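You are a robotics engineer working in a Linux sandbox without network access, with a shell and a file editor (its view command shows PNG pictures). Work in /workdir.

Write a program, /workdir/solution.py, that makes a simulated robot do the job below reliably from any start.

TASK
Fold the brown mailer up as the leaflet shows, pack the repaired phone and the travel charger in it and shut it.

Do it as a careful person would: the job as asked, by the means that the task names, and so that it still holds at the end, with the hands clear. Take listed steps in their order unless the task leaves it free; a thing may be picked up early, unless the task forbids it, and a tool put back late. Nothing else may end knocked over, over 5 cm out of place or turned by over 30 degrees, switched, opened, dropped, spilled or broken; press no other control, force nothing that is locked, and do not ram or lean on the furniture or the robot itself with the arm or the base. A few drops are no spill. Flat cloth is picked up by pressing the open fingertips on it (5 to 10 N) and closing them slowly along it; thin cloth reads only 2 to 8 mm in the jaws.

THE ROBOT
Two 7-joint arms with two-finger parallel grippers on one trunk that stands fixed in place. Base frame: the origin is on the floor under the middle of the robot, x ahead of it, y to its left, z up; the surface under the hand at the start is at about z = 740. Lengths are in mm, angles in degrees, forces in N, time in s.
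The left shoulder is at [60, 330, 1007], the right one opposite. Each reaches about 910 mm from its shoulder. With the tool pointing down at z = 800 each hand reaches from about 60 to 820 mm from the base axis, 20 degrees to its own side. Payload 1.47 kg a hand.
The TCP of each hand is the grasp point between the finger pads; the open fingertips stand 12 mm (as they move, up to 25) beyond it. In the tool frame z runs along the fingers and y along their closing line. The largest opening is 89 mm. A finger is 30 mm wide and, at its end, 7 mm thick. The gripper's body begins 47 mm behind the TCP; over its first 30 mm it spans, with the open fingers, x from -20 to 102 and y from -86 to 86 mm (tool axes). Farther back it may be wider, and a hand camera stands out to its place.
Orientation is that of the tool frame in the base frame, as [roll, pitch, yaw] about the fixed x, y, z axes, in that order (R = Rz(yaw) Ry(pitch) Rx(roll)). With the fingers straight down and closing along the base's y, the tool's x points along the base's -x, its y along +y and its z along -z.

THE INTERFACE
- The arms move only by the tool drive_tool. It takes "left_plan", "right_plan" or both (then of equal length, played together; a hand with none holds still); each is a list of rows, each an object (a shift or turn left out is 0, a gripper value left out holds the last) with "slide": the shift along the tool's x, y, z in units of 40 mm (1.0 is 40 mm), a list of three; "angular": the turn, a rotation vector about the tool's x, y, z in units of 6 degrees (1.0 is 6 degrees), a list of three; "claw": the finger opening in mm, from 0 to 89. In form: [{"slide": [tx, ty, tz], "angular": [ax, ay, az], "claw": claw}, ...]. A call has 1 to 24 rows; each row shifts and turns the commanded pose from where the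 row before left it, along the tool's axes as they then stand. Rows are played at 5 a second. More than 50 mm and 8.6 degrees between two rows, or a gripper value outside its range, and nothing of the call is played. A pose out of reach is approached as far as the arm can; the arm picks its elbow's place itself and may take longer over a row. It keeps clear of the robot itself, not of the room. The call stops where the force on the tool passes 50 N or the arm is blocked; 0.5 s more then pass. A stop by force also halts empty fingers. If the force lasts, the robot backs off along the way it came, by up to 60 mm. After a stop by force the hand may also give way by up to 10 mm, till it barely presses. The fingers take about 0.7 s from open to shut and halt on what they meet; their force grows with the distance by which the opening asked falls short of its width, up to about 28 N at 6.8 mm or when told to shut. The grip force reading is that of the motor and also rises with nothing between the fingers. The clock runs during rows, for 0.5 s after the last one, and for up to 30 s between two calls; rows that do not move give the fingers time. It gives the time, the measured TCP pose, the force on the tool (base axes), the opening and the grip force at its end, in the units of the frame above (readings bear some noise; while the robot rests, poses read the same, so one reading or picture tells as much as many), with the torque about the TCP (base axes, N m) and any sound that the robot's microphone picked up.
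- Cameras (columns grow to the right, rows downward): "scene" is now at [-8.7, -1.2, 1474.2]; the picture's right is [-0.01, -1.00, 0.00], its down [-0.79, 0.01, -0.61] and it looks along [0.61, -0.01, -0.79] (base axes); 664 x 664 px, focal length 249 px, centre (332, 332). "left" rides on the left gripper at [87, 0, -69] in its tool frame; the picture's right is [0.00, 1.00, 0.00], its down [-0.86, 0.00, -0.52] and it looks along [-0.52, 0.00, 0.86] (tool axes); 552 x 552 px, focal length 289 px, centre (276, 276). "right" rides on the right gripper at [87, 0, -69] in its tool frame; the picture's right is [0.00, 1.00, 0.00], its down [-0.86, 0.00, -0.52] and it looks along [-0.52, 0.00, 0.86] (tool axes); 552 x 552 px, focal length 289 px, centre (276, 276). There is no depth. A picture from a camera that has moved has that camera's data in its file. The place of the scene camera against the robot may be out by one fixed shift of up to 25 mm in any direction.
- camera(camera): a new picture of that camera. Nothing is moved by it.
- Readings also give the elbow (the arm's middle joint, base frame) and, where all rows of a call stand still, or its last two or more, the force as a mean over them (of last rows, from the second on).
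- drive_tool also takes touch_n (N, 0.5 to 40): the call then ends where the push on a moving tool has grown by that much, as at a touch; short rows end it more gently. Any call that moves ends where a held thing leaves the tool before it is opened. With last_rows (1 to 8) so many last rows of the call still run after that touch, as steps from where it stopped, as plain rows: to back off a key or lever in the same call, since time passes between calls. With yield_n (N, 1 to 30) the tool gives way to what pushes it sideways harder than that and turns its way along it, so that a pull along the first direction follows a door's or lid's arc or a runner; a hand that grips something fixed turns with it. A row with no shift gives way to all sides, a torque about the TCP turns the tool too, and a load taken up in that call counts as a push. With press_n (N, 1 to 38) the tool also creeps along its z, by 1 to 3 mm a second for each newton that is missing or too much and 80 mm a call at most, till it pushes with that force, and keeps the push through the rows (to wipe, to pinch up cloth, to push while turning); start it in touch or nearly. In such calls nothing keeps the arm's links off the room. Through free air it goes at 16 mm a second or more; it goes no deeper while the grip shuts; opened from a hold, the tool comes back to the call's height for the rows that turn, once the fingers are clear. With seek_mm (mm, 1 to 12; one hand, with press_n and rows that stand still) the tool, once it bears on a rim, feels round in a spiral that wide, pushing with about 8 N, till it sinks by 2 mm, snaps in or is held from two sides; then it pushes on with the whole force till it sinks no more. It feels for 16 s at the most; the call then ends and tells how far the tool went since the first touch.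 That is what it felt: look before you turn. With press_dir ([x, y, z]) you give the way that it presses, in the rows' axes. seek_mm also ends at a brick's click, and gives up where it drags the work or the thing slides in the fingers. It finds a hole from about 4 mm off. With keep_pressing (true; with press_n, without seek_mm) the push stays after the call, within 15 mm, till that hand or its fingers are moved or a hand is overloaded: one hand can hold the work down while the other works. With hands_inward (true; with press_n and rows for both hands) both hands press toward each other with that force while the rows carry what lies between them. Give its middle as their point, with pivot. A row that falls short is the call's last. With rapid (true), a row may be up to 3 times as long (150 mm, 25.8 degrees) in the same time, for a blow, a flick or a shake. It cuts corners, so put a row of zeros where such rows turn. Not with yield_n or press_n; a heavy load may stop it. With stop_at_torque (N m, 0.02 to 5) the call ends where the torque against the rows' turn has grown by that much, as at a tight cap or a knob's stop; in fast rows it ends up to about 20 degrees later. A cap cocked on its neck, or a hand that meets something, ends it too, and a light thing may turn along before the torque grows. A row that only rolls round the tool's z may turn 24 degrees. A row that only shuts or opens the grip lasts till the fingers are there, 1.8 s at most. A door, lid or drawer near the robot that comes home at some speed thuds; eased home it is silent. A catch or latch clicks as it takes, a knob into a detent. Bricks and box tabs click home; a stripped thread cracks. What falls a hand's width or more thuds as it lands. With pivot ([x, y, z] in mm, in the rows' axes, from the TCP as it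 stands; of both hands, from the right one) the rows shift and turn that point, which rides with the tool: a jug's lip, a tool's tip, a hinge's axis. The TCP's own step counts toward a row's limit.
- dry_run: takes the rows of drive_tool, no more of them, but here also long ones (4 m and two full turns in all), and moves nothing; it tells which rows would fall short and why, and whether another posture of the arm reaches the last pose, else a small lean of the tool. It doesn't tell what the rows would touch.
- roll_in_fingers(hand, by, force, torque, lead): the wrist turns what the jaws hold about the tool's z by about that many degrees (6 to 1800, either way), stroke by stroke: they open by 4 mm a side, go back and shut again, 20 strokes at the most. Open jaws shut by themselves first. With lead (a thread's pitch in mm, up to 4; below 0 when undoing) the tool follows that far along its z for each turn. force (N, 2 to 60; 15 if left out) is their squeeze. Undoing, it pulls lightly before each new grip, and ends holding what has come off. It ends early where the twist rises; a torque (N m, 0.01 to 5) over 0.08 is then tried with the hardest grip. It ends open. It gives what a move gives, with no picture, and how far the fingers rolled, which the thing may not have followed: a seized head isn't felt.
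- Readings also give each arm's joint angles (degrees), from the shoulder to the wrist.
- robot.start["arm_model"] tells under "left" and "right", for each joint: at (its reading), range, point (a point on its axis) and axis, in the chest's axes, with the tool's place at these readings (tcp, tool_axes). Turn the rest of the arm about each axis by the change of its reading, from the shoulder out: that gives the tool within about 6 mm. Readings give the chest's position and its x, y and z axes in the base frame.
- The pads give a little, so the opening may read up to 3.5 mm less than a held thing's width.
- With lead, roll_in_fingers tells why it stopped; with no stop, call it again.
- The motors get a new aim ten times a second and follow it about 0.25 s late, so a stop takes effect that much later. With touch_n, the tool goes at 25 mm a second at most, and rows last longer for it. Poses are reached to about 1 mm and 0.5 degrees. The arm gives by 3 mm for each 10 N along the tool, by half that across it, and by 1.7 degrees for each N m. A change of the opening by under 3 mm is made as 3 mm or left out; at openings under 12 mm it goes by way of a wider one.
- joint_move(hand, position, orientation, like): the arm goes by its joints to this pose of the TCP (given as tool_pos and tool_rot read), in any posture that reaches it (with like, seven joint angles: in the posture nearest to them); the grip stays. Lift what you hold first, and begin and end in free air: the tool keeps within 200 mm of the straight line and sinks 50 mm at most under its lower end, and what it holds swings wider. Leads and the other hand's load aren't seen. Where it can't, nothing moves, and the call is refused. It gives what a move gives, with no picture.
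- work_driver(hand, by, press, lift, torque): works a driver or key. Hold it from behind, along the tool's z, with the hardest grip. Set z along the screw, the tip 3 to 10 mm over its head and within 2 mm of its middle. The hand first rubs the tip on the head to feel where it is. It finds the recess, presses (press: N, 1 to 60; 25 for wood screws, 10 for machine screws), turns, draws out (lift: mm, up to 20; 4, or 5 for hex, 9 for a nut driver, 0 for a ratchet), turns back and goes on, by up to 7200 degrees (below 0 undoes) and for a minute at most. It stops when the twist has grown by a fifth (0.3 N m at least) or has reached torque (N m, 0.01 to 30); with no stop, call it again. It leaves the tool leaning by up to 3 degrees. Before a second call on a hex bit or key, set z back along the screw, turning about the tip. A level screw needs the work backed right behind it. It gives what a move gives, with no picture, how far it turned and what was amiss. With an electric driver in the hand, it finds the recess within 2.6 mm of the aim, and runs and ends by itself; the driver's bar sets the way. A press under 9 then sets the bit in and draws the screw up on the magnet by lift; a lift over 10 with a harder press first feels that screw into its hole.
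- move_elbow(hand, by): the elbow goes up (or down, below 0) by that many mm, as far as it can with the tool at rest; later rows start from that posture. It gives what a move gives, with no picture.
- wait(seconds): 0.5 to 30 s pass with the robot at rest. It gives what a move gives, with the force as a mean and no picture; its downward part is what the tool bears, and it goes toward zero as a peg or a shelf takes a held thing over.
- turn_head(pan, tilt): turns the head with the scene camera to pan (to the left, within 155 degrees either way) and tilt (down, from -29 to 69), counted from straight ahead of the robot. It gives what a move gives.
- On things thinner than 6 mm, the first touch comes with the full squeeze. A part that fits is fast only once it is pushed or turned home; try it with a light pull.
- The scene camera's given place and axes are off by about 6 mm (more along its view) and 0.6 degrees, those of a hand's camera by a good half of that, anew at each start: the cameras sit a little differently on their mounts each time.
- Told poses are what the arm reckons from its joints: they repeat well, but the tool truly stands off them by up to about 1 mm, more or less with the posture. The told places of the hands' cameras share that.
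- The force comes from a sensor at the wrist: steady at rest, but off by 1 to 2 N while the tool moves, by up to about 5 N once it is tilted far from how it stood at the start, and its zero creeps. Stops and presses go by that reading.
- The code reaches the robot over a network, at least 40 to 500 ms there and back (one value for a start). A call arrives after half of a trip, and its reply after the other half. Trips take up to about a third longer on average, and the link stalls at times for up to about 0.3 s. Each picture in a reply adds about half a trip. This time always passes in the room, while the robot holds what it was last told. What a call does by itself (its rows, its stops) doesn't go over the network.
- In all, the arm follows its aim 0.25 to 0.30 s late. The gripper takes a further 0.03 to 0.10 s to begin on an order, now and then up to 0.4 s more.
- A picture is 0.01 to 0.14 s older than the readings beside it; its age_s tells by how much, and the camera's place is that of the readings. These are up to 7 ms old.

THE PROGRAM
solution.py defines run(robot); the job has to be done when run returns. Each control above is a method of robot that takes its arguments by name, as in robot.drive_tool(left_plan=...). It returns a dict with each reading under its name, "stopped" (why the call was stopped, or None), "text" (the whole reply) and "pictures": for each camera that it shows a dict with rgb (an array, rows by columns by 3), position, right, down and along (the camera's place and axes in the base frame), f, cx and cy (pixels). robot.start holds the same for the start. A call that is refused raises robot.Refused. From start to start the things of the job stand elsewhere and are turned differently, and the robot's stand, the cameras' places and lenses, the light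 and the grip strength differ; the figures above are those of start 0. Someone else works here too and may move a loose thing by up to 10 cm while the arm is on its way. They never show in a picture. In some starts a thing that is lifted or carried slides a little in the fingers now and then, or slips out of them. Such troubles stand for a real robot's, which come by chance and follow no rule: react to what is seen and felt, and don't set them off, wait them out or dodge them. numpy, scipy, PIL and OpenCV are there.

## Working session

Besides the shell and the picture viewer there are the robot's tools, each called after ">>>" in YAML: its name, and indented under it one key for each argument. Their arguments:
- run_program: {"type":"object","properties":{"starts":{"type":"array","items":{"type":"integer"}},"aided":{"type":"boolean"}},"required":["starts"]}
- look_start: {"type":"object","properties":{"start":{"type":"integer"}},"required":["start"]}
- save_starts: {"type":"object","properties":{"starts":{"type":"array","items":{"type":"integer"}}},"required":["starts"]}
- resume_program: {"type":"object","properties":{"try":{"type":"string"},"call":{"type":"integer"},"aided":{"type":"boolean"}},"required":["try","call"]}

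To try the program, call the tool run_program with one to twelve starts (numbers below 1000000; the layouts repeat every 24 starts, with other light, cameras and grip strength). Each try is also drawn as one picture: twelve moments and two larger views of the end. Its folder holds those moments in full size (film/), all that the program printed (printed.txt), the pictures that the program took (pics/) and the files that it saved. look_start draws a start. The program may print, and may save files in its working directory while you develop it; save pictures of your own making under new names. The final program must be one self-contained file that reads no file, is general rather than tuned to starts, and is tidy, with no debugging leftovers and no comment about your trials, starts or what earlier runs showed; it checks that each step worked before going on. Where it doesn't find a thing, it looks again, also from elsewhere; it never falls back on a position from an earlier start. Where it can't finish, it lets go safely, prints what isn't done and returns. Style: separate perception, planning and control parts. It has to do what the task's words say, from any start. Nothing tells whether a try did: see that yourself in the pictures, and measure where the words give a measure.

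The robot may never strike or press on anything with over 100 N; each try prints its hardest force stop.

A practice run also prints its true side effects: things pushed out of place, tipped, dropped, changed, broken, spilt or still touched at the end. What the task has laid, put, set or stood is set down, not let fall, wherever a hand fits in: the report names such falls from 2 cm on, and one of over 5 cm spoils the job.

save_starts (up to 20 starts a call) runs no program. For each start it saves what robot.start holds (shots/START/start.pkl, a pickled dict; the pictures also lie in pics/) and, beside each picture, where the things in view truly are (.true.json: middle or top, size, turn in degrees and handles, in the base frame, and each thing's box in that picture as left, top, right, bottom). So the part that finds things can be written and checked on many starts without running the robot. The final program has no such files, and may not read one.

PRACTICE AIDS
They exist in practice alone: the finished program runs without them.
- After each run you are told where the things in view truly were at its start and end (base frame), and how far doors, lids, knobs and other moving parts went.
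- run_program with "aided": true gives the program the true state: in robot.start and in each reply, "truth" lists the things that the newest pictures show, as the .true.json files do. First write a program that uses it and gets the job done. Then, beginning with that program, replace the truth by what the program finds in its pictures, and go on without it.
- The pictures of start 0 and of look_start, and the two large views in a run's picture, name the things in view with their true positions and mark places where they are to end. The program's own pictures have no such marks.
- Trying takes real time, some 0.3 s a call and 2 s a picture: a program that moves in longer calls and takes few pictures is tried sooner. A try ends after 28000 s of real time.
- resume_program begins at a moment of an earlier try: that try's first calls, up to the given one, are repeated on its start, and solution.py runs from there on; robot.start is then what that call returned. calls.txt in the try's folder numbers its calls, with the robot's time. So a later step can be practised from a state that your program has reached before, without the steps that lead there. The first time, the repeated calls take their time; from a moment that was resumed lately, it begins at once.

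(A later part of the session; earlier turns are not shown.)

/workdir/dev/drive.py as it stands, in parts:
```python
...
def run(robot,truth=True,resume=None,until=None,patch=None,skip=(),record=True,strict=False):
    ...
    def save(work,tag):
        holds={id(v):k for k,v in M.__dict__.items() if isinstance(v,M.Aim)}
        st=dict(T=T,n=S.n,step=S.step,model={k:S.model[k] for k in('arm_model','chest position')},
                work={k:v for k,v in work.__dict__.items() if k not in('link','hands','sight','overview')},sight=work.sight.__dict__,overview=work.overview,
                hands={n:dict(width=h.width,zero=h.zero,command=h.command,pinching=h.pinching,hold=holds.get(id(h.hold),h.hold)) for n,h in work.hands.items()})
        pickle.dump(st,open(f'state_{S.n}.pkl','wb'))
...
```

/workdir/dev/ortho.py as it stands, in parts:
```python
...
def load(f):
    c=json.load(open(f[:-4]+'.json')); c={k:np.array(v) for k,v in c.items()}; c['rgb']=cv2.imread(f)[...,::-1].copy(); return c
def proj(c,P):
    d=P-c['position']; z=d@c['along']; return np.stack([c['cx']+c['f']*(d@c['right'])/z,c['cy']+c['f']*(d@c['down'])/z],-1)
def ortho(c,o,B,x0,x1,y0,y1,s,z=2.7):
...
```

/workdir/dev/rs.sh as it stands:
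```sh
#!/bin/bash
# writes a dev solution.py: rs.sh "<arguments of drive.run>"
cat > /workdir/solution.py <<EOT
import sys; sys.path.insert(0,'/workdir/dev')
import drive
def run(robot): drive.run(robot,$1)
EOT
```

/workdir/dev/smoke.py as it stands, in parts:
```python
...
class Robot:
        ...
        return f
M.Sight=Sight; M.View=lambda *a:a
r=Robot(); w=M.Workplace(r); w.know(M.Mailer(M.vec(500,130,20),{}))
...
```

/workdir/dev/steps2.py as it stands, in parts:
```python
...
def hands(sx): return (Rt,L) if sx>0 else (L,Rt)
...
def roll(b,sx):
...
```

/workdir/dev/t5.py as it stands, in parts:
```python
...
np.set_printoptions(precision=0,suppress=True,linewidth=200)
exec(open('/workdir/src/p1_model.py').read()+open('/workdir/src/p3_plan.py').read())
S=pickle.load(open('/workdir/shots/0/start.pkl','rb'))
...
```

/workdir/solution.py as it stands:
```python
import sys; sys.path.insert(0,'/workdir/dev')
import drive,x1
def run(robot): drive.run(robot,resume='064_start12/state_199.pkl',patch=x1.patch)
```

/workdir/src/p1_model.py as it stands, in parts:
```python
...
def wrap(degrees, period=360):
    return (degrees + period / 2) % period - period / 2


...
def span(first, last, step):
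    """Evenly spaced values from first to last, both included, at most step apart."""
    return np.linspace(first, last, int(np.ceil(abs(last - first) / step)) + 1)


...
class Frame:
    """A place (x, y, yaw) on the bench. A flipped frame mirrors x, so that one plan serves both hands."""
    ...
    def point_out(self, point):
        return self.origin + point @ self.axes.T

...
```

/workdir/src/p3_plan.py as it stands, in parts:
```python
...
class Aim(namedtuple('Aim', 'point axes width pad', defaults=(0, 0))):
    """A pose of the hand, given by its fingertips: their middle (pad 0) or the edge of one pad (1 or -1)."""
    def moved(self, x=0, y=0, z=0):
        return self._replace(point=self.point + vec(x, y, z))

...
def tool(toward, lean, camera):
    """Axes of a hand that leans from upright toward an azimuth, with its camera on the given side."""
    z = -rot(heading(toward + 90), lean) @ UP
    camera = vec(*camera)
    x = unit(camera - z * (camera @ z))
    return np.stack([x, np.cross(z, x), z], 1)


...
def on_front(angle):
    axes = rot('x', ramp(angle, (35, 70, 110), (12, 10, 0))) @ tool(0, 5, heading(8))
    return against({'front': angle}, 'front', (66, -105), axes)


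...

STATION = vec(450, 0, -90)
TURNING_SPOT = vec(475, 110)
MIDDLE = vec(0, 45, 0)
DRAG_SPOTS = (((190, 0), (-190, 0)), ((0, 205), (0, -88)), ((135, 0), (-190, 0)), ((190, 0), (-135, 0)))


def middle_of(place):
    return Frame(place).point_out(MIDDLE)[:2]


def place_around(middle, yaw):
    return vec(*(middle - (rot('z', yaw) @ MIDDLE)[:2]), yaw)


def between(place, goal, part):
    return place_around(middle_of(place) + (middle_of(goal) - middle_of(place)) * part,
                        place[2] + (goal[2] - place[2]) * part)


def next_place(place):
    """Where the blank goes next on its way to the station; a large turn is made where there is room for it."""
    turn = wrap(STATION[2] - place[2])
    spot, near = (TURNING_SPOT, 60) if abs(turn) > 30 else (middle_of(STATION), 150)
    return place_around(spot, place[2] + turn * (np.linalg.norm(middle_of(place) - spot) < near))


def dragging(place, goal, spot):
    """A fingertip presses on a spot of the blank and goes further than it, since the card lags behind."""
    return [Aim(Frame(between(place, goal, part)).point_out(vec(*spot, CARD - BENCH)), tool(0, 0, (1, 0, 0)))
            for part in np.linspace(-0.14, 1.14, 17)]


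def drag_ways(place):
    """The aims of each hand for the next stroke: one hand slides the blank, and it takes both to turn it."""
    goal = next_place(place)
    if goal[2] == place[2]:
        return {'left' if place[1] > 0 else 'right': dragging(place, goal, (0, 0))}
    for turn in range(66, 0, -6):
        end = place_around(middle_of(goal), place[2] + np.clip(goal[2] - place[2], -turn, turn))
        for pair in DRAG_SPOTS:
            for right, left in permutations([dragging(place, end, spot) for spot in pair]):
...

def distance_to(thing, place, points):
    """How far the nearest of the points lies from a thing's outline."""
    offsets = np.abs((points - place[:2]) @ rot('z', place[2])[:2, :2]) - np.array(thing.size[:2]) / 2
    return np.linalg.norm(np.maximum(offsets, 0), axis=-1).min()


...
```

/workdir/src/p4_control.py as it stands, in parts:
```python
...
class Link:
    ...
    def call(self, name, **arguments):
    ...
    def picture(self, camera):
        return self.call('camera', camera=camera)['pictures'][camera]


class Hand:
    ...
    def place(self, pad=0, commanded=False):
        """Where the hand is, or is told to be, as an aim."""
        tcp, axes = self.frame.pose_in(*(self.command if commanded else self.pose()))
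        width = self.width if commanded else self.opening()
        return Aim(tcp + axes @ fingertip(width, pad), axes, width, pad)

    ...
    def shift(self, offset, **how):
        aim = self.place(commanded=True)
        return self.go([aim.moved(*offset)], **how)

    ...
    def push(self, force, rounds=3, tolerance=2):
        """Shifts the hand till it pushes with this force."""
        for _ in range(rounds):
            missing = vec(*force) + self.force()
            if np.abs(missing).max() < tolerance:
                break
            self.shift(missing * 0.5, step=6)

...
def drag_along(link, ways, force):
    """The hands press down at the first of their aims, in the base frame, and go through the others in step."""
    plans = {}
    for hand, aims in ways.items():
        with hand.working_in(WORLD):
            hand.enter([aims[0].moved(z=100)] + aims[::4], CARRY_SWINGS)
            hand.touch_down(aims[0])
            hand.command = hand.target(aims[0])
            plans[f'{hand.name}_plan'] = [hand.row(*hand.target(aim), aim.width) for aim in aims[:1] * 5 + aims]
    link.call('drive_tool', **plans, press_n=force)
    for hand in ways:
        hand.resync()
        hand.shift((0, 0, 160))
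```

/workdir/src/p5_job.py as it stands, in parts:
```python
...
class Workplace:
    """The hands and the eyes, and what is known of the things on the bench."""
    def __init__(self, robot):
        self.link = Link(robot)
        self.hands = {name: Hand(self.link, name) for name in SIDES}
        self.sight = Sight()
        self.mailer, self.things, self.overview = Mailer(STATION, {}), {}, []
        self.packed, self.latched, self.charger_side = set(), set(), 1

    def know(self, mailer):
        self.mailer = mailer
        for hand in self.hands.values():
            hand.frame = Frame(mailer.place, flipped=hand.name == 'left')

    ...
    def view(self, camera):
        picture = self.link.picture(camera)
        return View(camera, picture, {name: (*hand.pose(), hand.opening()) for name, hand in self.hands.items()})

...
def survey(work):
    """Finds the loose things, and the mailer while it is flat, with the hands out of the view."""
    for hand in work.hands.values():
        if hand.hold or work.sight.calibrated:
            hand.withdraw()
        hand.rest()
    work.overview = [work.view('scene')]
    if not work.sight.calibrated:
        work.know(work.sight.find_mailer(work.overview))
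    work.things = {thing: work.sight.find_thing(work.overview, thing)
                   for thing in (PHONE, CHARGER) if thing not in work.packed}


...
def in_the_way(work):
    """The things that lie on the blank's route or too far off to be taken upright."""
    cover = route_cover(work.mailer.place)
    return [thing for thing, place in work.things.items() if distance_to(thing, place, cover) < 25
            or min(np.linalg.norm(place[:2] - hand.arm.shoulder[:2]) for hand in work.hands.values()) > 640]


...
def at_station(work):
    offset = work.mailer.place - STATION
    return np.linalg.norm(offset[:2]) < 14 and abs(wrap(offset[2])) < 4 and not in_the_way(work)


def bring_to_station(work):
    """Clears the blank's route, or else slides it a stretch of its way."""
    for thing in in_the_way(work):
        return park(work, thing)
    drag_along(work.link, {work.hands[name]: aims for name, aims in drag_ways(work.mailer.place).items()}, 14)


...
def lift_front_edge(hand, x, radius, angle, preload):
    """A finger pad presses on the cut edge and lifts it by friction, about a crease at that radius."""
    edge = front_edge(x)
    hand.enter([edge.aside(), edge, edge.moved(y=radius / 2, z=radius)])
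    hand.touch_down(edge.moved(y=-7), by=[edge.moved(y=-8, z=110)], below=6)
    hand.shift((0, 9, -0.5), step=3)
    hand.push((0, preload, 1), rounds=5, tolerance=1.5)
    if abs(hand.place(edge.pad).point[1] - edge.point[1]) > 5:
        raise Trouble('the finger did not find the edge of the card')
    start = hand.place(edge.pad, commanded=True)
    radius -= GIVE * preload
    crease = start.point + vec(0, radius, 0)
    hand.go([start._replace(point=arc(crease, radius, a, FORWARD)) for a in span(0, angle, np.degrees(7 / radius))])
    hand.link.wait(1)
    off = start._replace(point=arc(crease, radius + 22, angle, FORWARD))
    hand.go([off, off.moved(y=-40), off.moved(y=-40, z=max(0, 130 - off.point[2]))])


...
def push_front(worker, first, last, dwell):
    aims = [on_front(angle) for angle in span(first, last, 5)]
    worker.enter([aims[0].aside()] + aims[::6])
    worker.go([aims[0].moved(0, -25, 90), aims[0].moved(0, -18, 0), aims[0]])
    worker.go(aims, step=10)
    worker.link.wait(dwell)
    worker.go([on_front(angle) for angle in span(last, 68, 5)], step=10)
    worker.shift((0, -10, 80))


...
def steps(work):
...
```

```bash
cd /workdir/runs; grep "^X" 068_start12/log.txt
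```

```text
X 6 h0.2 dy-7 floor0.3 [-0.3  0.2  0.4] | [-122.9    0.4] [0.4 0.1] | [-117.3    0.5] [-6.5  2.4] | [-117.1    0.3] [-9.7  4.8]
X 6 h0.5 dy-7 floor-2.0 [-1.  -4.8 -0.8] | [-125.8   -1.6] [-3.2 -1.7] | [-125.8   -1.7] [-15.5   3.2] | [-125.8   -1.7] [-18.9   5.1]
X 6 h0.8 dy-7 floor0.3 [0.3 0.2 0.4] | [-123.9    1. ] [ 0.1 -0.1] | [-117.2    0.9] [-5.4  1.3] | [-117.3    0.9] [-9.3  5. ]
X 6 h1.2 dy-7 floor-0.0 [0.5 0.2 1.4] | [-123.5    1.3] [-0.1  0.2] | [-114.8    2.9] [-2.4  4.4] | [-112.7    3.3] [-3.6  6.1]
X 6 h1.6 dy-7 floor-0.3 [-0.3 -1.4 -0.3] | [-122.9    1.9] [-0.1  0.1] | [-113.5    3.5] [-2.1  3.1] | [-111.3    3.3] [-2.5  3.7]
X 6 h0.5 dy-5 floor0.4 [0.  0.  0.6] | [-121.7    0.5] [ 0.  -0.3] | [-115.3    2.7] [-3.6  5.7] | [-112.6    3.2] [-3.4  5.7]
X 6 h0.8 dy-9 floor-2.5 [-0.  -0.5  0.6] | [-125.9   -1.6] [-1.  -0.6] | [-126.2   -1.6] [-18.7   6.4] | [-126.2   -1.7] [-22.    8.3]
X 6 h0.2 dy-5 floor0.5 [ 0.5 -1.5  2.3] | [-123.3    1.6] [-0.3 -0.1] | [-116.4    2.9] [-2.  3.] | [-113.3    3.4] [-2.9  4.9]
X 4 h0.2 dy-7 floor0.0 [-0.3 -0.6  0.7] | [-123.9    0.6] [0.2 0.3] | [-120.6    0.3] [-9.6  2.6] | [-120.6    0.1] [-14.3   5.2]
X 4 h0.5 dy-7 floor-0.8 [-0.4 -2.9 -0.7] | [-124.5   -0. ] [-0.1 -0.2] | [-118.     0.2] [-5.8  2.6] | [-117.7    0.5] [-9.1  4.4]
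X 4 h0.8 dy-7 floor0.4 [-0.4  0.4  0.4] | [-124.9    0. ] [0.3 0.1] | [-115.8    2.7] [-2.5  4.7] | [-112.9    3.3] [-2.9  5.1]
X 4 h1.2 dy-7 floor-0.1 [ 0.1 -1.3  0.6] | [-124.4    1.6] [-0.  0.] | [-114.6    2.8] [-2.1  3.4] | [-111.7    2.8] [-2.7  3.9]
X 4 h1.6 dy-7 floor-0.4 [-0.2 -2.8  0.4] | [-124.6    1.7] [-0.1  0. ] | [-114.9    2.9] [-1.4  2. ] | [-112.7    3.2] [-2.3  3.6]
X 4 h0.5 dy-5 floor-1.2 [-0.6 -3.4 -0.9] | [-125.5   -1.2] [-5.6 -1.6] | [-125.8   -1.2] [-17.2   2.6] | [-125.7   -1. ] [-21.1   4.4]
X 4 h0.8 dy-9 floor-1.7 [ 0.1 -0.3  0.5] | [-125.8   -1.6] [-1.  -0.2] | [-126.1   -1.7] [-18.1   3. ] | [-126.4   -1.5] [-21.1   4.5]
X 4 h0.2 dy-5 floor0.4 [ 0.2 -0.   1.3] | [-122.     0.6] [-0.  0.] | [-118.1    0.4] [-5.7  1.9] | [-118.2    0.5] [-9.5  2.5]
```

```bash
cd /workdir/dev; cat ortho.py | head -30; python - <<'E'
import pickle,numpy as np,cv2,json
ims=[]
for n in range(24):
    s=pickle.load(open(f'/workdir/shots/{n}/start.pkl','rb')); c=s['pictures']['scene']
    X,Y=np.meshgrid(np.arange(960,160,-4.),np.arange(560,-560,-4.),indexing='ij')
    P=np.stack([X,Y,X*0+740],-1)-np.array(c['position'])
    d=P@np.array(c['along']); u=P@np.array(c['right'])/d*c['f']+c['cx']; v=P@np.array(c['down'])/d*c['f']+c['cy']
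    im=cv2.remap(np.asarray(c['rgb']),u.astype('f4'),v.astype('f4'),cv2.INTER_LINEAR)
    for x,col in ((250,(0,255,0)),(300,(255,0,0)),(350,(0,0,255)),(760,(255,0,0))):
        r=int((960-x)/4); im[r,::6]=col
    cv2.putText(im,str(n),(4,14),0,.5,(255,255,255),1); ims.append(im)
M=np.vstack([np.hstack(ims[i:i+6]) for i in range(0,24,6)])
cv2.imwrite('/workdir/pics/edges.png',M[...,::-1]); print(M.shape)
E
```

```text
import json,cv2,numpy as np,sys
from lib0 import *
def load(f):
    c=json.load(open(f[:-4]+'.json')); c={k:np.array(v) for k,v in c.items()}; c['rgb']=cv2.imread(f)[...,::-1].copy(); return c
def proj(c,P):
    d=P-c['position']; z=d@c['along']; return np.stack([c['cx']+c['f']*(d@c['right'])/z,c['cy']+c['f']*(d@c['down'])/z],-1)
def ortho(c,o,B,x0,x1,y0,y1,s,z=2.7):
    X,Y=np.meshgrid(np.arange(x0,x1,1/s),np.arange(y1,y0,-1/s))
    P=np.stack([X,Y,X*0+z],-1)@B.T+o
    uv=(proj(c,P)-0.5).astype(np.float32)
    return cv2.remap(c['rgb'],uv[...,0],uv[...,1],cv2.INTER_CUBIC)
if __name__=='__main__':
    import glob
    fs=sorted(glob.glob('/workdir/runs/006_start9/pics/*t.png'))[2:7]
    o,B=V(566,38,740),rot('z',-69)
    im=ortho(load(fs[0]),o,B,0,240,-130,130,4); im2=ortho(load(fs[4]),o,B,-160,20,30,290,4)
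    for I,x0,y1 in((im,0,130),(im2,-160,290)):
        for x in range(-240,240,20):
            for y in range(-140,300,20):
                cv2.circle(I,((x-x0)*4,(y1-y)*4),1,(0,0,255),-1)
                if x%40==0 and y%40==0: cv2.putText(I,f'{x},{y}',((x-x0)*4+2,(y1-y)*4-2),0,0.35,(0,0,255))
    cv2.imwrite('/workdir/dev/a.png',np.hstack([im,im2])[...,::-1])
(800, 1680, 3)
```

View /workdir/pics/edges.png

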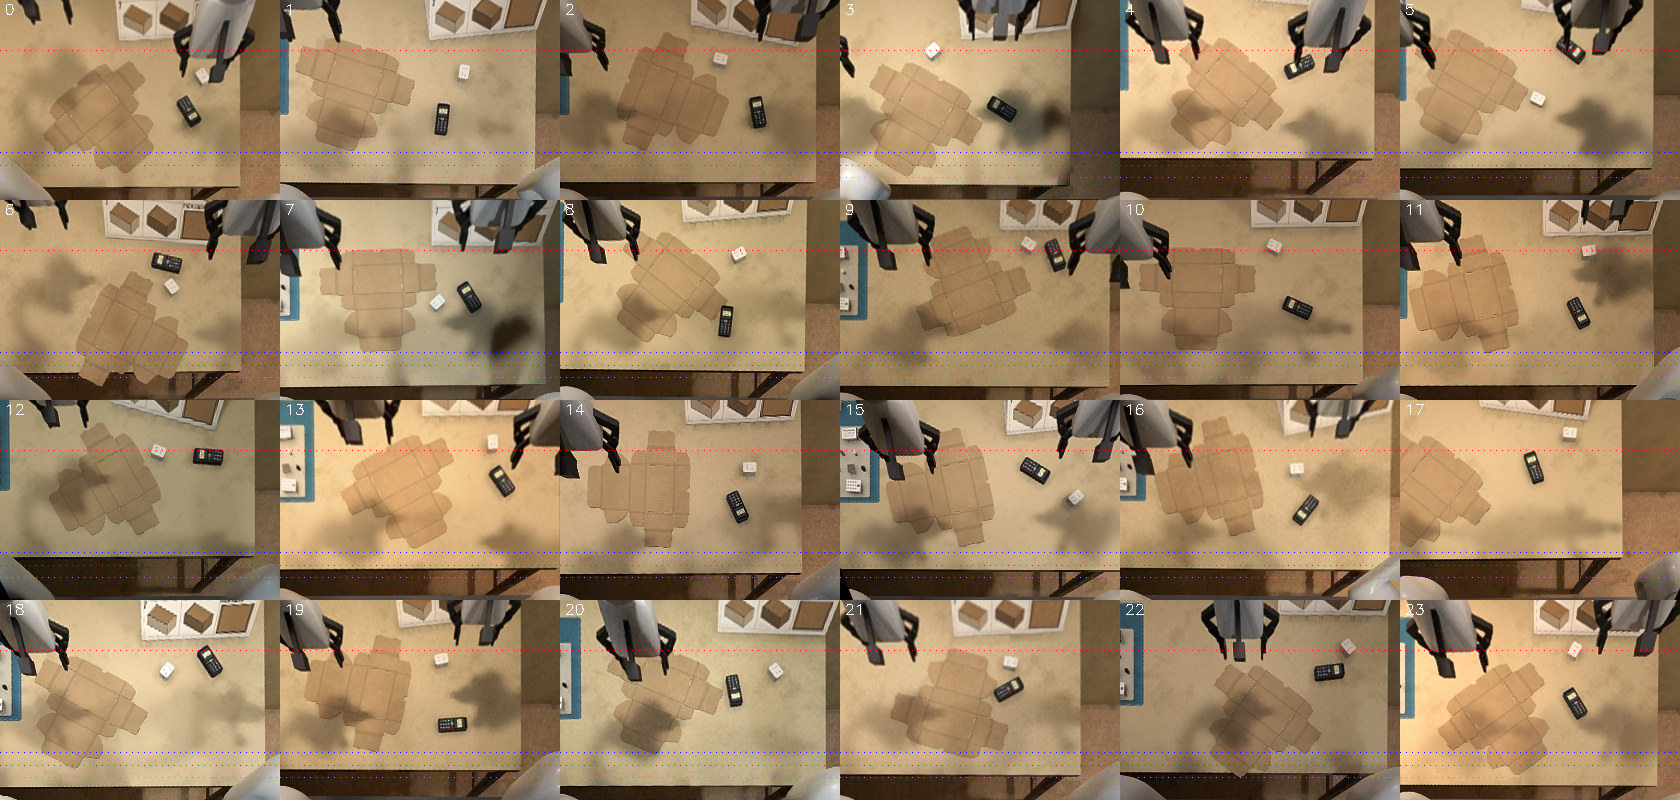

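```bash
cd /workdir; cat > src/p2_sight.py <<'E'
# ======================================================================== perception

class View:
    """A picture, with the place of its camera and those of the hands at that time."""

    def __init__(self, camera, picture, hands):
        self.camera, self.hands = camera, hands
        self.eye = np.array(picture['position'], float)
        self.axes = np.array([picture[axis] for axis in ('right', 'down', 'along')], float).T
        self.focal, self.centre = picture['f'], vec(picture['cx'], picture['cy']) - 0.5
        self.image = np.log(np.asarray(picture['rgb'], np.float32) + 12)

    def project(self, points):
        local = (points - self.eye) @ self.axes
        return self.centre + self.focal * local[..., :2] / np.maximum(local[..., 2:], 1)

    def sample(self, pixels):
        flat = pixels.reshape(-1, pixels.shape[-2], 2).astype(np.float32)
        colours = cv2.remap(self.image, flat, None, cv2.INTER_LINEAR, borderMode=cv2.BORDER_REPLICATE)
        return colours.reshape(*pixels.shape[:-1], 3)


def bench_edge(view):
    """How far ahead the bench begins: its top is bright against the dark below it."""
    xs, ys = np.arange(170, 420, 2.0), np.arange(-250, 250, 5.0)
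    grid = np.stack(np.broadcast_arrays(xs[:, None], ys, BENCH), -1)
    brightness = view.sample(view.project(grid)).mean(-1)
    return xs[2 + np.median(brightness[4:] - brightness[:-4], 1).argmax()]


class Sight:
    calibrated = False


E
python - <<'E'
p='/workdir/src/p3_plan.py'; s=open(p).read()
a=s.index("STATION = vec(450"); b=s.index("def distance_to")
s=s[:a]+'''STATION = vec(450, 0, -90)
TURNING_SPOT = vec(25, 110)
MIDDLE = vec(0, 45, 0)
DRAG_SPOTS = (((190, 0), (-190, 0)), ((0, 205), (0, -88)), ((135, 0), (-190, 0)), ((190, 0), (-135, 0)))


def station_behind(edge):
    """Where the mailer is folded: between the arms, with room for a finger between it and the bench's edge."""
    return vec(max(STATION[0], edge + 165), *STATION[1:])


def middle_of(place):
    return Frame(place).point_out(MIDDLE)[:2]


def place_around(middle, yaw):
    return vec(*(middle - (rot('z', yaw) @ MIDDLE)[:2]), yaw)


def between(place, goal, part):
    return place_around(middle_of(place) + (middle_of(goal) - middle_of(place)) * part,
                        place[2] + (goal[2] - place[2]) * part)


def next_place(place, station):
    """Where the blank goes next on its way to the station; a large turn is made where there is room for it."""
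    turn = wrap(station[2] - place[2])
    spot, near = (station[:2] + TURNING_SPOT, 60) if abs(turn) > 30 else (middle_of(station), 150)
    return place_around(spot, place[2] + turn * (np.linalg.norm(middle_of(place) - spot) < near))


def dragging(place, goal, spot):
    """A fingertip presses on a spot of the blank and goes further than it, since the card lags behind."""
    return [Aim(Frame(between(place, goal, part)).point_out(vec(*spot, CARD - BENCH)), tool(0, 0, (1, 0, 0)))
            for part in np.linspace(-0.14, 1.14, 17)]


def drag_ways(place, station):
    """The aims of each hand for the next stroke: one hand slides the blank, and it takes both to turn it."""
    goal = next_place(place, station)
    if goal[2] == place[2]:
        return {'left' if place[1] > 0 else 'right': dragging(place, goal, (0, 0))}
    for turn in range(66, 0, -6):
        end = place_around(middle_of(goal), place[2] + np.clip(goal[2] - place[2], -turn, turn))
        for pair in DRAG_SPOTS:
            for right, left in permutations([dragging(place, end, spot) for spot in pair]):
                if all(b.point[1] - a.point[1] > 160 and min(a.point[0], b.point[0]) > station[0] - 135
                       for a, b in zip(right, left)):
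                    return {'right': right, 'left': left}
    return {'right': dragging(place, place + vec(60, 0, 0), (0, 0))}


def route_cover(place, station):
    """Points that the blank passes over on its way to the station."""
    rim = np.vstack([np.linspace(a, b, 4) for panel in PANELS.values()
                     for a, b in zip(panel.outline, np.roll(panel.outline, -1, 0))])
    rim, places = np.c_[rim, np.zeros(len(rim))], [place]
    for _ in range(3):
        places += [between(places[-1], next_place(places[-1], station), part) for part in np.linspace(0, 1, 16)]
    return np.vstack([Frame(place).point_out(rim)[:, :2] for place in places])


'''+s[b:]
open(p,'w').write(s)
p='/workdir/src/p5_job.py'; s=open(p).read()
s=s.replace("""        self.mailer, self.things, self.overview = Mailer(STATION, {}), {}, []""","""        self.mailer, self.station, self.things, self.overview = Mailer(STATION, {}), None, {}, []""")
s=s.replace("""    work.overview = [work.view('scene')]
""","""    work.overview = [work.view('scene')]
    if work.station is None:
        work.station = station_behind(bench_edge(work.overview[0]))
        for hand in work.hands.values():
            hand.home = Frame(work.station, flipped=hand.name == 'left')
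""")
s=s.replace("route_cover(work.mailer.place)","route_cover(work.mailer.place, work.station)").replace("work.mailer.place - STATION","work.mailer.place - work.station")
s=s.replace("""    drag_along(work.link, {work.hands[name]: aims for name, aims in drag_ways(work.mailer.place).items()}, 14)""","""    ways = drag_ways(work.mailer.place, work.station)
    drag_along(work.link, {work.hands[name]: aims for name, aims in ways.items()}, 14)""")
s=s.replace("""    hand.shift((0, 9, -0.5), step=3)
    hand.push((0, preload, 1), rounds=5, tolerance=1.5)""","""    hand.shift((0, 9, -0.5), step=3)
    hand.push((0, preload, -3), rounds=5, tolerance=1.5)""")
open(p,'w').write(s)
p='/workdir/src/p4_control.py'; s=open(p).read()
s=s.replace("link.call('drive_tool', **plans, press_n=force)","link.call('drive_tool', **plans, press_n=force, touch_n=force + 18)")
open(p,'w').write(s)
p='/workdir/dev/drive.py'; s=open(p).read()
s=s.replace("hands={n:dict(width=h.width,","hands={n:dict(home=h.home,width=h.width,")
open(p,'w').write(s)
p='/workdir/dev/smoke.py'; s=open(p).read()
s=s.replace("M.View=lambda *a:a","M.View=lambda *a:a; M.bench_edge=lambda v:300")
open(p,'w').write(s)
E
cd dev; python smoke.py; cat t7.py; python - <<'E'
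import drive,pickle,glob
M=drive.load()
print([int(M.bench_edge(M.View('scene',pickle.load(open(f'/workdir/shots/{n}/start.pkl','rb'))['pictures']['scene'],{}))) for n in range(24)])
for f in sorted(glob.glob('/workdir/runs/0*/look_001.pkl')):
    v=pickle.load(open(f,'rb'))['views'][0]
    if v['camera']=='scene': print(f,M.bench_edge(M.View('scene',v['picture'],{})))
E
```

```text
undefined: []
4 14 16   trouble in loosen the back wall : the finger did not find the edge of the card
28 50   trouble in loosen the front wall : the finger did not find the edge of the card
30 13 31 32 13 44 43 27 28 21 22 19 28 = 463
import drive,pickle,json,numpy as np
M=drive.load(); S=pickle.load(open('/workdir/shots/0/start.pkl','rb')); A={h:M.Arm(S,h) for h in M.SIDES}
for s in range(24):
    T={t['name']:t for f in('scene','left','right') for t in json.load(open(f'/workdir/shots/{s}/pics/000_{f}.true.json'))['things']}
    p=drive.true_mailer(T)[0]; out=[]
    for i in range(9):
        if np.linalg.norm(p[:2]-M.STATION[:2])<14 and abs(M.wrap(p[2]+90))<4: break
        W=M.drag_ways(p); mar=[]
        for h,aims in W.items():
            P=A[h].postures([M.WORLD.pose_out(a.point-a.axes@M.fingertip(0,0),a.axes) for a in [aims[0].moved(z=120)]+aims[::4]],(0,30,55)); mar.append('%d'%P[0][0] if P else 'X')
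        if len(W)==1: a=list(W.values())[0]; p=p+np.r_[(a[-1].point-a[0].point)[:2]/1.28,0]
        else:
            d=lambda k:W['left'][k].point-W['right'][k].point; t=M.wrap(np.degrees(np.arctan2(d(-1)[1],d(-1)[0])-np.arctan2(d(0)[1],d(0)[0])))/1.28
            p=M.place_around(M.middle_of(M.next_place(p)),p[2]+t)
        out.append(f'{p[2]:.0f}({"/".join(mar)})')
    print(s,*out)
[212, 226, 232, 222, 328, 288, 180, 218, 278, 216, 224, 218, 332, 286, 266, 280, 284, 326, 216, 280, 218, 262, 268, 220]
/workdir/runs/058_start2/look_001.pkl 232.0
/workdir/runs/058_start3/look_001.pkl 222.0
/workdir/runs/059_start3/look_001.pkl 220.0
/workdir/runs/060_start2/look_001.pkl 232.0
/workdir/runs/061_start2/look_001.pkl 230.0
/workdir/runs/063_start12/look_001.pkl 334.0
/workdir/runs/064_start12/look_001.pkl 334.0
```

```bash
cd /workdir; python - <<'E'
p='/workdir/src/p2_sight.py'; s=open(p).read()
s=s.replace("np.arange(170, 420, 2.0), np.arange(-250, 250, 5.0)","np.arange(190, 420, 2.0), np.arange(-400, 450, 5.0)")
s=s.replace("np.median(brightness[4:] - brightness[:-4], 1).argmax()","np.clip(brightness[4:] - brightness[:-4], -0.8, 0.8).mean(1).argmax()")
open(p,'w').write(s)
E
cd dev; python - <<'E'
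import drive,pickle,glob
M=drive.load()
print([int(M.bench_edge(M.View('scene',pickle.load(open(f'/workdir/shots/{n}/start.pkl','rb'))['pictures']['scene'],{}))) for n in range(24)])
E
./rs.sh "strict=True"
```

```text
[214, 226, 232, 224, 328, 288, 274, 218, 280, 214, 224, 222, 334, 286, 268, 282, 284, 328, 216, 282, 220, 262, 268, 220]
```

>>> run_program:
  starts: [12,3]
  aided: true

```text
start 12: the program ran to its end; ended at 225 s after 106 calls; force stops 0; side effects: none; picture: runs/069_start12/film.png
truly, at the start (base frame, mm): brown mailer middle [623.0, 78.0, 741.0], turned 29.0 degrees; repaired phone middle [699.0, -265.0, 748.0], turned -5.0 degrees; brown mailer inside top [621.0, 82.0, 743.0], turned 29.0 degrees; travel charger middle [714.0, -73.0, 750.0], turned -22.0 degrees; brown mailer back wall middle [580.0, 154.0, 741.0], turned to -0.0 degrees (shut 90.0, open 0.0); brown mailer lid middle [538.0, 228.0, 741.0], turned to -0.0 degrees (shut 90.0, open 0.0); brown mailer right back ear middle [686.0, 212.0, 741.0], turned to 0.0 degrees (shut 90.0, open 0.0); brown mailer right lid wing middle [634.0, 283.0, 741.0], turned to 0.0 degrees (shut 90.0, open 0.0); brown mailer tuck flap middle [498.0, 300.0, 741.0], turned to -0.0 degrees (shut 90.0, open 0.0); brown mailer left lid wing middle [443.0, 175.0, 741.0], turned to 0.0 degrees (shut 90.0, open 0.0); brown mailer left back ear middle [477.0, 94.0, 741.0], turned to 0.0 degrees (shut 90.0, open 0.0); brown mailer right outer wall middle [736.0, 141.0, 741.0], turned to -0.0 degrees (shut 90.0, open 0.0); brown mailer right wall top middle [765.0, 158.0, 741.0], turned to 0.0 degrees (shut 90.0, open 0.0); brown mailer left outer wall middle [511.0, 15.0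, 741.0], turned to -0.0 degrees (shut 90.0, open 0.0); brown mailer front wall middle [666.0, 3.0, 741.0], turned to 0.0 degrees (shut 90.0, open 0.0); brown mailer right inner wall middle [794.0, 174.0, 741.0], turned to 0.0 degrees (shut 90.0, open 0.0)
truly, at the end (base frame, mm): brown mailer middle [508.0, -10.0, 742.0], turned -90.0 degrees; repaired phone middle [660.0, -259.0, 748.0], turned -5.0 degrees; brown mailer inside top [512.0, -10.0, 743.0], turned -90.0 degrees; travel charger middle [561.0, -300.0, 750.0], turned -22.0 degrees; brown mailer right inner wall middle [510.0, -207.0, 742.0], turned to 0.1 degrees (shut 90.0, open 0.0); brown mailer left inner wall middle [506.0, 186.0, 742.0], turned to 0.1 degrees (shut 90.0, open 0.0); brown mailer right wall top middle [509.0, -173.0, 742.0], turned to -0.1 degrees (shut 90.0, open 0.0); brown mailer left wall top middle [507.0, 152.0, 742.0], turned to -0.1 degrees (shut 90.0, open 0.0); brown mailer right outer wall middle [509.0, -139.0, 742.0], turned to 0.0 degrees (shut 90.0, open 0.0); brown mailer left outer wall middle [507.0, 119.0, 742.0], turned to -0.0 degrees (shut 90.0, open 0.0); brown mailer right back ear middle [595.0, -130.0, 742.0], turned to 0.0 degrees (shut 90.0, open 0.0); brown mailer right front ear middle [423.0, -131.0, 742.0], turned to 0.0 degrees (shut 90.0, open 0.0); brown mailer left back ear middle [593.0, 110.0, 742.0], turned to 0.0 degrees (shut 90.0, open 0.0); brown mailer left front ear middle [421.0, 109.0, 742.0], turned to 0.0 degrees (shut 90.0, open 0.0); brown mailer right lid wing middle [682.0, -119.0, 742.0], turned to 0.1 degrees (shut 90.0, open 0.0); brown mailer left lid wing middle [680.0, 100.0, 742.0], turned to 0.1 degrees (shut 90.0, open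 0.0)
truly, parts that move: brown mailer back wall turns from 90 (shut) to 0 (open) degrees: -0 at the start, -0 to -0 on the way, -0 at the end; brown mailer lid turns from 90 (shut) to 0 (open) degrees: -0 at the start, -0 to -0 on the way, 0 at the end; brown mailer right back ear turns from 90 (shut) to 0 (open) degrees: 0 at the start, 0 to 0 on the way, 0 at the end; brown mailer right lid wing turns from 90 (shut) to 0 (open) degrees: 0 at the start, 0 to 0.1 on the way, 0.1 at the end; brown mailer tuck flap turns from 90 (shut) to 0 (open) degrees: -0 at the start, -0 to 0.1 on the way, 0 at the end; brown mailer left lid wing turns from 90 (shut) to 0 (open) degrees: 0 at the start, 0 to 0.1 on the way, 0.1 at the end; brown mailer left back ear turns from 90 (shut) to 0 (open) degrees: 0 at the start, 0 to 0 on the way, 0 at the end; brown mailer right outer wall turns from 90 (shut) to 0 (open) degrees: -0 at the start, -0 to -0 on the way, 0 at the end
0 find the mailer, the phone and the charger: 
78 bring the mailer to the hands: 
90 measure the mailer: 
106 TROUBLE the left arm does not get into a posture for its next move
106 calls, 251 s

start 3: the program ran to its end; ended at 526 s after 244 calls; force stops 0; side effects: mailer is still touched; picture: runs/069_start3/film.png
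truly, at the start (base frame, mm): brown mailer middle [529.0, 218.0, 741.0], turned 60.0 degrees; repaired phone middle [509.0, -77.0, 748.0], turned -32.0 degrees; brown mailer inside top [526.0, 220.0, 743.0], turned 60.0 degrees; travel charger middle [723.0, 188.0, 750.0], turned 41.0 degrees; brown mailer right lid wing middle [434.0, 399.0, 741.0], turned to 0.0 degrees (shut 90.0, open 0.0); brown mailer right back ear middle [515.0, 364.0, 741.0], turned to 0.0 degrees (shut 90.0, open 0.0); brown mailer lid middle [380.0, 304.0, 741.0], turned to -0.0 degrees (shut 90.0, open 0.0); brown mailer back wall middle [454.0, 261.0, 741.0], turned to -0.0 degrees (shut 90.0, open 0.0); brown mailer tuck flap middle [309.0, 345.0, 741.0], turned to -0.0 degrees (shut 90.0, open 0.0); brown mailer right outer wall middle [594.0, 330.0, 741.0], turned to -0.0 degrees (shut 90.0, open 0.0); brown mailer right wall top middle [611.0, 359.0, 741.0], turned to 0.0 degrees (shut 90.0, open 0.0); brown mailer right inner wall middle [627.0, 388.0, 741.0], turned to 0.0 degrees (shut 90.0, open 0.0); brown mailer left inner wall middle [432.0, 48.0, 741.0], turned to 0.0 degrees (shut 90.0, open 0.0); brown mailer left lid wing middle [325.0, 209.0, 741.0], turned to 0.0 degrees (shut 90.0, open 0.0); brown mailer left wall top middle [448.0, 77.0, 741.0], turned to 0.0 degrees (shut 90.0, open 0.0); brown mailer right front ear middle [663.0, 279.0, 741.0], turned to -0.0 degrees (shut 90.0, open 0.0)
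truly, at the end (base frame, mm): brown mailer middle [452.0, -8.0, 741.0], turned -87.0 degrees; repaired phone middle [580.0, -240.0, 748.0], turned -32.0 degrees; brown mailer inside top [456.0, -7.0, 743.0], turned -87.0 degrees; travel charger middle [661.0, -300.0, 750.0], turned -90.0 degrees; brown mailer back wall middle [515.0, -4.0, 772.0], turned to 79.0 degrees (shut 90.0, open 0.0); brown mailer left outer wall middle [445.0, 121.0, 742.0], turned to 0.0 degrees (shut 90.0, open 0.0); brown mailer left back ear middle [508.0, 116.0, 770.0], turned to -1.0 degrees (shut 90.0, open 0.0); brown mailer front wall middle [384.0, -11.0, 769.0], turned to 66.8 degrees (shut 90.0, open 0.0); brown mailer left front ear middle [378.0, 108.0, 768.0], turned to -1.2 degrees (shut 90.0, open 0.0); brown mailer left wall top middle [444.0, 155.0, 742.0], turned to -0.0 degrees (shut 90.0, open 0.0); brown mailer lid middle [530.0, -3.0, 856.0], turned to 1.2 degrees (shut 90.0, open 0.0); brown mailer left lid wing middle [524.0, 106.0, 856.0], turned to 0.2 degrees (shut 90.0, open 0.0); brown mailer left inner wall middle [442.0, 188.0, 741.0], turned to 0.0 degrees (shut 90.0, open 0.0); brown mailer right back ear middle [521.0, -124.0, 770.0], turned to -1.0 degrees (shut 90.0, open 0.0); brown mailer right outer wall middle [459.0, -136.0, 742.0], turned to 0.0 degrees (shut 90.0, open 0.0); brown mailer right front ear middle [390.0, -131.0, 768.0], turned to -1.2 degrees (shut 90.0, open 0.0)
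truly, parts that move: brown mailer right lid wing turns from 90 (shut) to 0 (open) degrees: 0 at the start, 0 to 0.2 on the way, 0.2 at the end; brown mailer right back ear turns from 90 (shut) to 0 (open) degrees: 0 at the start, -1 to 0.1 on the way, -1 at the end; brown mailer lid turns from 90 (shut) to 0 (open) degrees: -0 at the start, -0.6 to 14.2 on the way, 1.2 at the end; brown mailer back wall turns from 90 (shut) to 0 (open) degrees: -0 at the start, -0 to 102.9 on the way, 79 at the end; brown mailer tuck flap turns from 90 (shut) to 0 (open) degrees: -0 at the start, -0 to 1.5 on the way, 1.4 at the end; brown mailer right outer wall turns from 90 (shut) to 0 (open) degrees: -0 at the start, -0 to 2.6 on the way, 0 at the end; brown mailer right wall top turns from 90 (shut) to 0 (open) degrees: 0 at the start, -0.1 to 0 on the way, -0.1 at the end; brown mailer right inner wall turns from 90 (shut) to 0 (open) degrees: 0 at the start, 0 to 0.1 on the way, 0.1 at the end
0 find the mailer, the phone and the charger: 
89 bring the mailer to the hands: 
101 measure the mailer: 
117 loosen the back wall: B=17
152 raise the back wall: B=80
200 loosen the front wall: F=46
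231 raise the front wall: F=67
RETRY needed: raise the front wall
244 calls, 601 s
```

```bash
cd /workdir/runs; sed -n '/=== raise the front/,$p' 069_start3/log.txt | cut -c1-200; sed -n '/=== loosen the back/,$p' 069_start12/log.txt | cut -c1-250; grep "bring_to_station:1[67]. drive l.* r\[" 069_start*/log.txt | cut -c1-220; grep -h -A14 "^.* under r" 057_start57/printed.txt | tail -16
```

```text
=== raise the front wall (resume at 231)
232 t479 push_front:253 drive r[257.  -15.8 177.8] w0 F[-0.4  0.1 -0.1] [lF[ 2  6 33]] box=(0,0,0) 
233 t485 push_front:253 joint r[259.6 -10.3 160.1] w0 F[-0.5  0.1  0.2] q[  6 -19   2 148   7  40  81] [lF[ 2  6 33]]  
234 t488 push_front:254 drive r[  65.8 -113.9    8.9] w0 F[0.2 0.1 0.4] [lF[ 2  6 33]]  
235 t493 push_front:255 drive r[ 65.6 -24.3  36.9] w0 F[ 0.7 -6.7  4.7] [lF[ 2  7 32]] F=139 LFE=-8 RFE=-8 
236 t505 push_front:256 wait [lF[ 2  6 32]] F=140 LFE=-11 RFE=-11 
237 t510 push_front:257 drive r[ 65.4 -92.2  46.8] w0 F[ 7.8 -7.8 19.8] [lF[ 2  7 32]] F=66 LFE=-1 RFE=-1 
238 t512 push_front:258 drive r[  66.6 -102.1  119.4] w0 F[-0.1 -0.1 -0.2] [lF[ 2  6 32]] F=67 box=(-0,-1,0) 
239 t515 look:33 drive r[260.4 -50.4 197.9] w0 F[-0.1  0.   0. ] [lF[ 2  5 34]] box=(1,-1,0) 
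240 t516 look:34 drive r[251.3 -68.8 210. ] w89 F[-0.2  0.1  0.1] [lF[ 2  5 33]]  
241 t522 look:34 joint r[259.5 -10.5 160.7] w89 F[ 0.   0.3 -0.1] q[ -88   65  105  133  -50   73 -139] [lF[ 2  5 33]]  
242 t524 look:35 drive r[121.2 -39.4 189.1] w89 F[-0.1 -0.4  0.1] [lF[ 2  5 33]]  
243 t524 view:28 camer [lF[ 2  5 33]]  
244 t526 look:37 drive r[260.   -9.  189.4] w89 F[-0.1 -0.3  0.3] [lF[ 2  5 33]]  
   SEEN 40 follow_mailer [452.  -8. -87.] F=67 B=79 (0.0s)
=== raise the front wall (resume at 244)
=== loosen the back wall (resume at 106)
   TROUBLE the left arm does not get into a posture for its next move
069_start12/log.txt:49 t97 bring_to_station:171 drive l[-155.5   92.5    2.5] w0 F[ 2.2  6.6 12.5] r[-125.3   11.8    2.6] w0 F[ 1.2 -6.9 14.3] box=(-40,12,-52) 
069_start12/log.txt:61 t124 bring_to_station:171 drive l[-67.2 198.5   2.3] w0 F[ 5.6  2.3 12.8] r[-60.8 -63.1   2.5] w0 F[ 6.2 -3.9 14.6] box=(-13,11,-18) 
069_start12/log.txt:73 t155 bring_to_station:171 drive l[123.2 122.2   2.4] w0 F[ 3.  -3.6 11.7] r[  75.5 -131.2    2.7] w0 F[ 6.8  2.9 14.4] box=(-37,8,-46) 
069_start12/log.txt:85 t182 bring_to_station:171 drive l[72.7 26.8  2.6] w0 F[ 6.9 -2.3 13.7] r[303.1  18.9   2.5] w0 F[-5.  -1.8 14.7] box=(114,25,-1) 
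069_start3/log.txt:48 t100 bring_to_station:171 drive l[-149.5  -74.2    2.5] w0 F[-3.6  5.2 13.4] r[-190.5   96.2    2.5] w0 F[-1.7 -6.  14.2] box=(-23,4,-23) 
069_start3/log.txt:60 t130 bring_to_station:171 drive l[-155.8   95.4    2.6] w0 F[ 2.2  5.3 11.1] r[-124.3   17.     2.5] w0 F[ 1.7 -6.4 13.8] box=(-36,20,-49) 
069_start3/log.txt:72 t156 bring_to_station:171 drive l[-103.4  173.1    2.7] w0 F[ 5.7  3.2 13. ] r[-82.9 -49.7   2.7] w0 F[ 6.3 -4.1 14.6] box=(-14,8,-28) 
069_start3/log.txt:84 t186 bring_to_station:171 drive l[125.1 122.4   2.7] w0 F[ 3.2 -4.9 12.4] r[  72.4 -130.5    2.6] w0 F[ 6.8  3.3 14.9] box=(-37,8,-44) 
069_start3/log.txt:96 t210 bring_to_station:171 drive l[73.6 26.3  2.3] w0 F[ 5.9 -1.6 13.8] r[303.9  10.3   2.5] w0 F[-6.  -1.5 15.7] box=(112,19,-1) 
```

```bash
cd /workdir; python - <<'E'
p='/workdir/src/p5_job.py'; s=open(p).read()
s=s.replace("""    worker.go([on_front(angle) for angle in span(last, 68, 5)], step=10)
    worker.shift((0, -10, 80))""","""    clear = on_front(100).moved(y=-35, z=12)
    worker.go([on_front(angle) for angle in span(last, 100, 5)] + [clear], step=10)
    worker.shift((0, 0, 60))""")
open(p,'w').write(s)
E
cd dev; cat > t9.py <<'E'
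import re,sys
src=open('/workdir/dev/smoke.py').read().split("r=Robot(); w=")[0]; sys.argv=sys.argv[:1]; exec(src)
import traceback
post=M.Arm.postures
def logged(self,poses,swings):
    P=post(self,poses,swings); fr=[f for f in traceback.extract_stack() if f.filename.endswith('p5_job.py')][-2:]
    k=('l ' if self.outward>0 else 'r ')+'/'.join(f'{f.name}:{f.lineno}' for f in fr if f.name!='look') 
    if 'look' not in fr[-1].name or not P or P[0][0]>20: R.setdefault(k,{})[place]=f'{P[0][0]:.0f}x{len(P)}' if P else 'NONE'
    return P or [(0,np.zeros(7))]
M.Arm.postures=logged; R={}; places=((435,0,-90),(450,15,-86),(450,-15,-94),(480,0,-90),(500,0,-90),(515,0,-90))
for place in places:
  r=Robot(); w=M.Workplace(r); w.station=M.vec(*place); w.know(M.Mailer(M.vec(*place),{})); w.things={M.PHONE:M.vec(600,-220,30),M.CHARGER:M.vec(520,-300,10)}
  for st in list(M.steps(w))[2:]:
    r.held=49 if 'phone' in st.words else 52 if 'charger' in st.words else 2.7
    for f in(st.do,st.check):
        try: f()
        except M.Trouble as e: pass
    F=dict(w.mailer.folds)
    for key,d in {'loosen the back':{'back':18},'raise the back':{'back':82},'loosen the front':{'front':46},'raise the front':{'front':84},'tuck':{'lid':-40,'tuck':84}}.items():
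        if key in st.words: F.update(d)
    if 'roll' in st.words: w.latched.add(st.words.split()[2])
    w.know(M.Mailer(M.vec(*place),F))
for k,v in R.items(): print(f'{k:50}',*[f'{v.get(p,"-"):>7}' for p in places])
E
python t9.py
```

```text
undefined: []
r calibrate:179                                        0x5     0x5     0x5     0x5     0x5     0x5
l calibrate:179                                        0x5     0x5     0x5     0x5     0x5     0x5
l loosen_back:215/hold_down:43                         0x5     0x5     0x5     0x5    NONE    NONE
r loosen_back:217/lift_front_edge:190                 41x1    17x2    48x1    15x2    13x2    11x2
l raise_back:224/hold_down:43                         19x5    22x5     8x5     3x5     6x5     7x5
r raise_back:227                                       8x5     8x5     8x5     8x5    NONE    NONE
l raise_back:233/hold_down:43                          8x5     8x5     8x5     8x5     6x5     4x5
r raise_back:236                                      10x5     8x5    14x5     8x5    NONE    NONE
l loosen_front:246/hold_down:43                        8x5     8x5     8x5     8x5     8x5     8x5
r loosen_front:248/lift_front_edge:190                38x1    19x2    45x1    16x2    14x2    13x2
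r raise_front:267/push_front:253                      83x1    70x2    95x1    58x2    46x2    40x2
l fold_ears:273/hold_down:43                          15x5    17x5     9x5     9x5     8x5     7x5
r fold_ears:276                                       46x3    17x3    51x4    19x3    22x3    24x3
r fold_ears:273/hold_down:43                          15x5     9x5    17x5     9x5     8x5     7x5
l fold_ears:276                                       46x3    51x4    17x3    19x3    22x3    24x3
l straighten_front:290/push_front:253                 49x2    46x2    33x5    23x5    22x5    21x5
l roll_side:311/hold_for_rolling:301                  14x5    20x5    14x5    14x5     9x5     8x5
r roll_side:314                                       21x3    20x3    27x3    20x3    20x3    20x3
r hold_for_rolling:296/hold_wall:48                    8x5     8x5     8x5     8x5     8x5     8x5
l roll_side:314                                       21x3    27x3    20x3    20x3    20x3    20x3
r fold_wing:340/hold_wall:48                          13x4     8x5    15x3     7x5     4x5     2x5
l fold_wing:343                                        0x3     0x3     0x3     0x3     0x3     3x3
l fold_wing:340/hold_wall:48                          13x4    15x3     8x5     7x5     4x5     2x5
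r fold_wing:343                                        0x3     0x3     0x3     0x3     0x3     3x3
r fold_tuck:363                                       30x3    41x3    24x3    37x3    39x3    40x3
r pack:376/survey:63                                  14x2    14x2    14x2    14x2    14x2    14x2
l pack:376/survey:63                                  14x2    14x2    14x2    14x2    14x2    14x2
r take:102/plan_carry:93                               4x3     4x3     4x3     4x3     4x3     4x3
l take:102/plan_carry:93                              NONE    NONE    NONE    NONE    NONE    NONE
l carry:126/take:107                                  NONE    NONE    NONE    NONE    NONE    NONE
r shut:392/hold_down:43                                0x5     0x5     0x5     0x5     0x5     0x5
l shut:395                                             0x3     0x3     0x3     0x3     0x3     0x3
```

```bash
cd /workdir/dev; sed -i 's/places=((435.*$/places=((480,15,-86),(480,-15,-94),(486,0,-90),(486,15,-86),(486,-15,-94),(492,0,-90),(496,0,-90))/' t9.py; python t9.py | grep "loosen_back\|raise_back"; python - <<'E'
import drive,pickle,numpy as np
M=drive.load(); S=pickle.load(open('/workdir/shots/0/start.pkl','rb')); A=M.Arm(S,'right'); print(A.low,A.high); print(A.points)
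E
```

```text
l loosen_back:215/hold_down:43                         0x5    NONE     0x5     0x5    NONE    18x2    NONE
r loosen_back:217/lift_front_edge:190                 14x2    30x2    14x2    14x2    26x2    13x2    13x2
l raise_back:224/hold_down:43                          3x5     8x5     4x5     0x5     8x5     5x5     5x5
r raise_back:227                                      NONE     8x5     8x5    NONE     8x5     8x5    18x3
l raise_back:233/hold_down:43                          8x5     4x5     8x5     8x5     3x5     8x5     7x5
r raise_back:236                                      NONE     8x5     8x5    NONE     8x5    13x5    47x1
[-175. -116. -175.   -3. -175.  -95. -175.] [175. 118. 175. 181. 175. 178. 175.]
[[  60.1 -330.  1007. ]
 [  60.1 -330.  1007. ]
 [  46.7 -438.5 1278.8]
 [  91.1 -413.3 1291.1]
 [ 375.1 -209.7 1256.5]
 [ 375.1 -209.7 1256.5]
 [ 433.8 -161.3 1159.5]]
```

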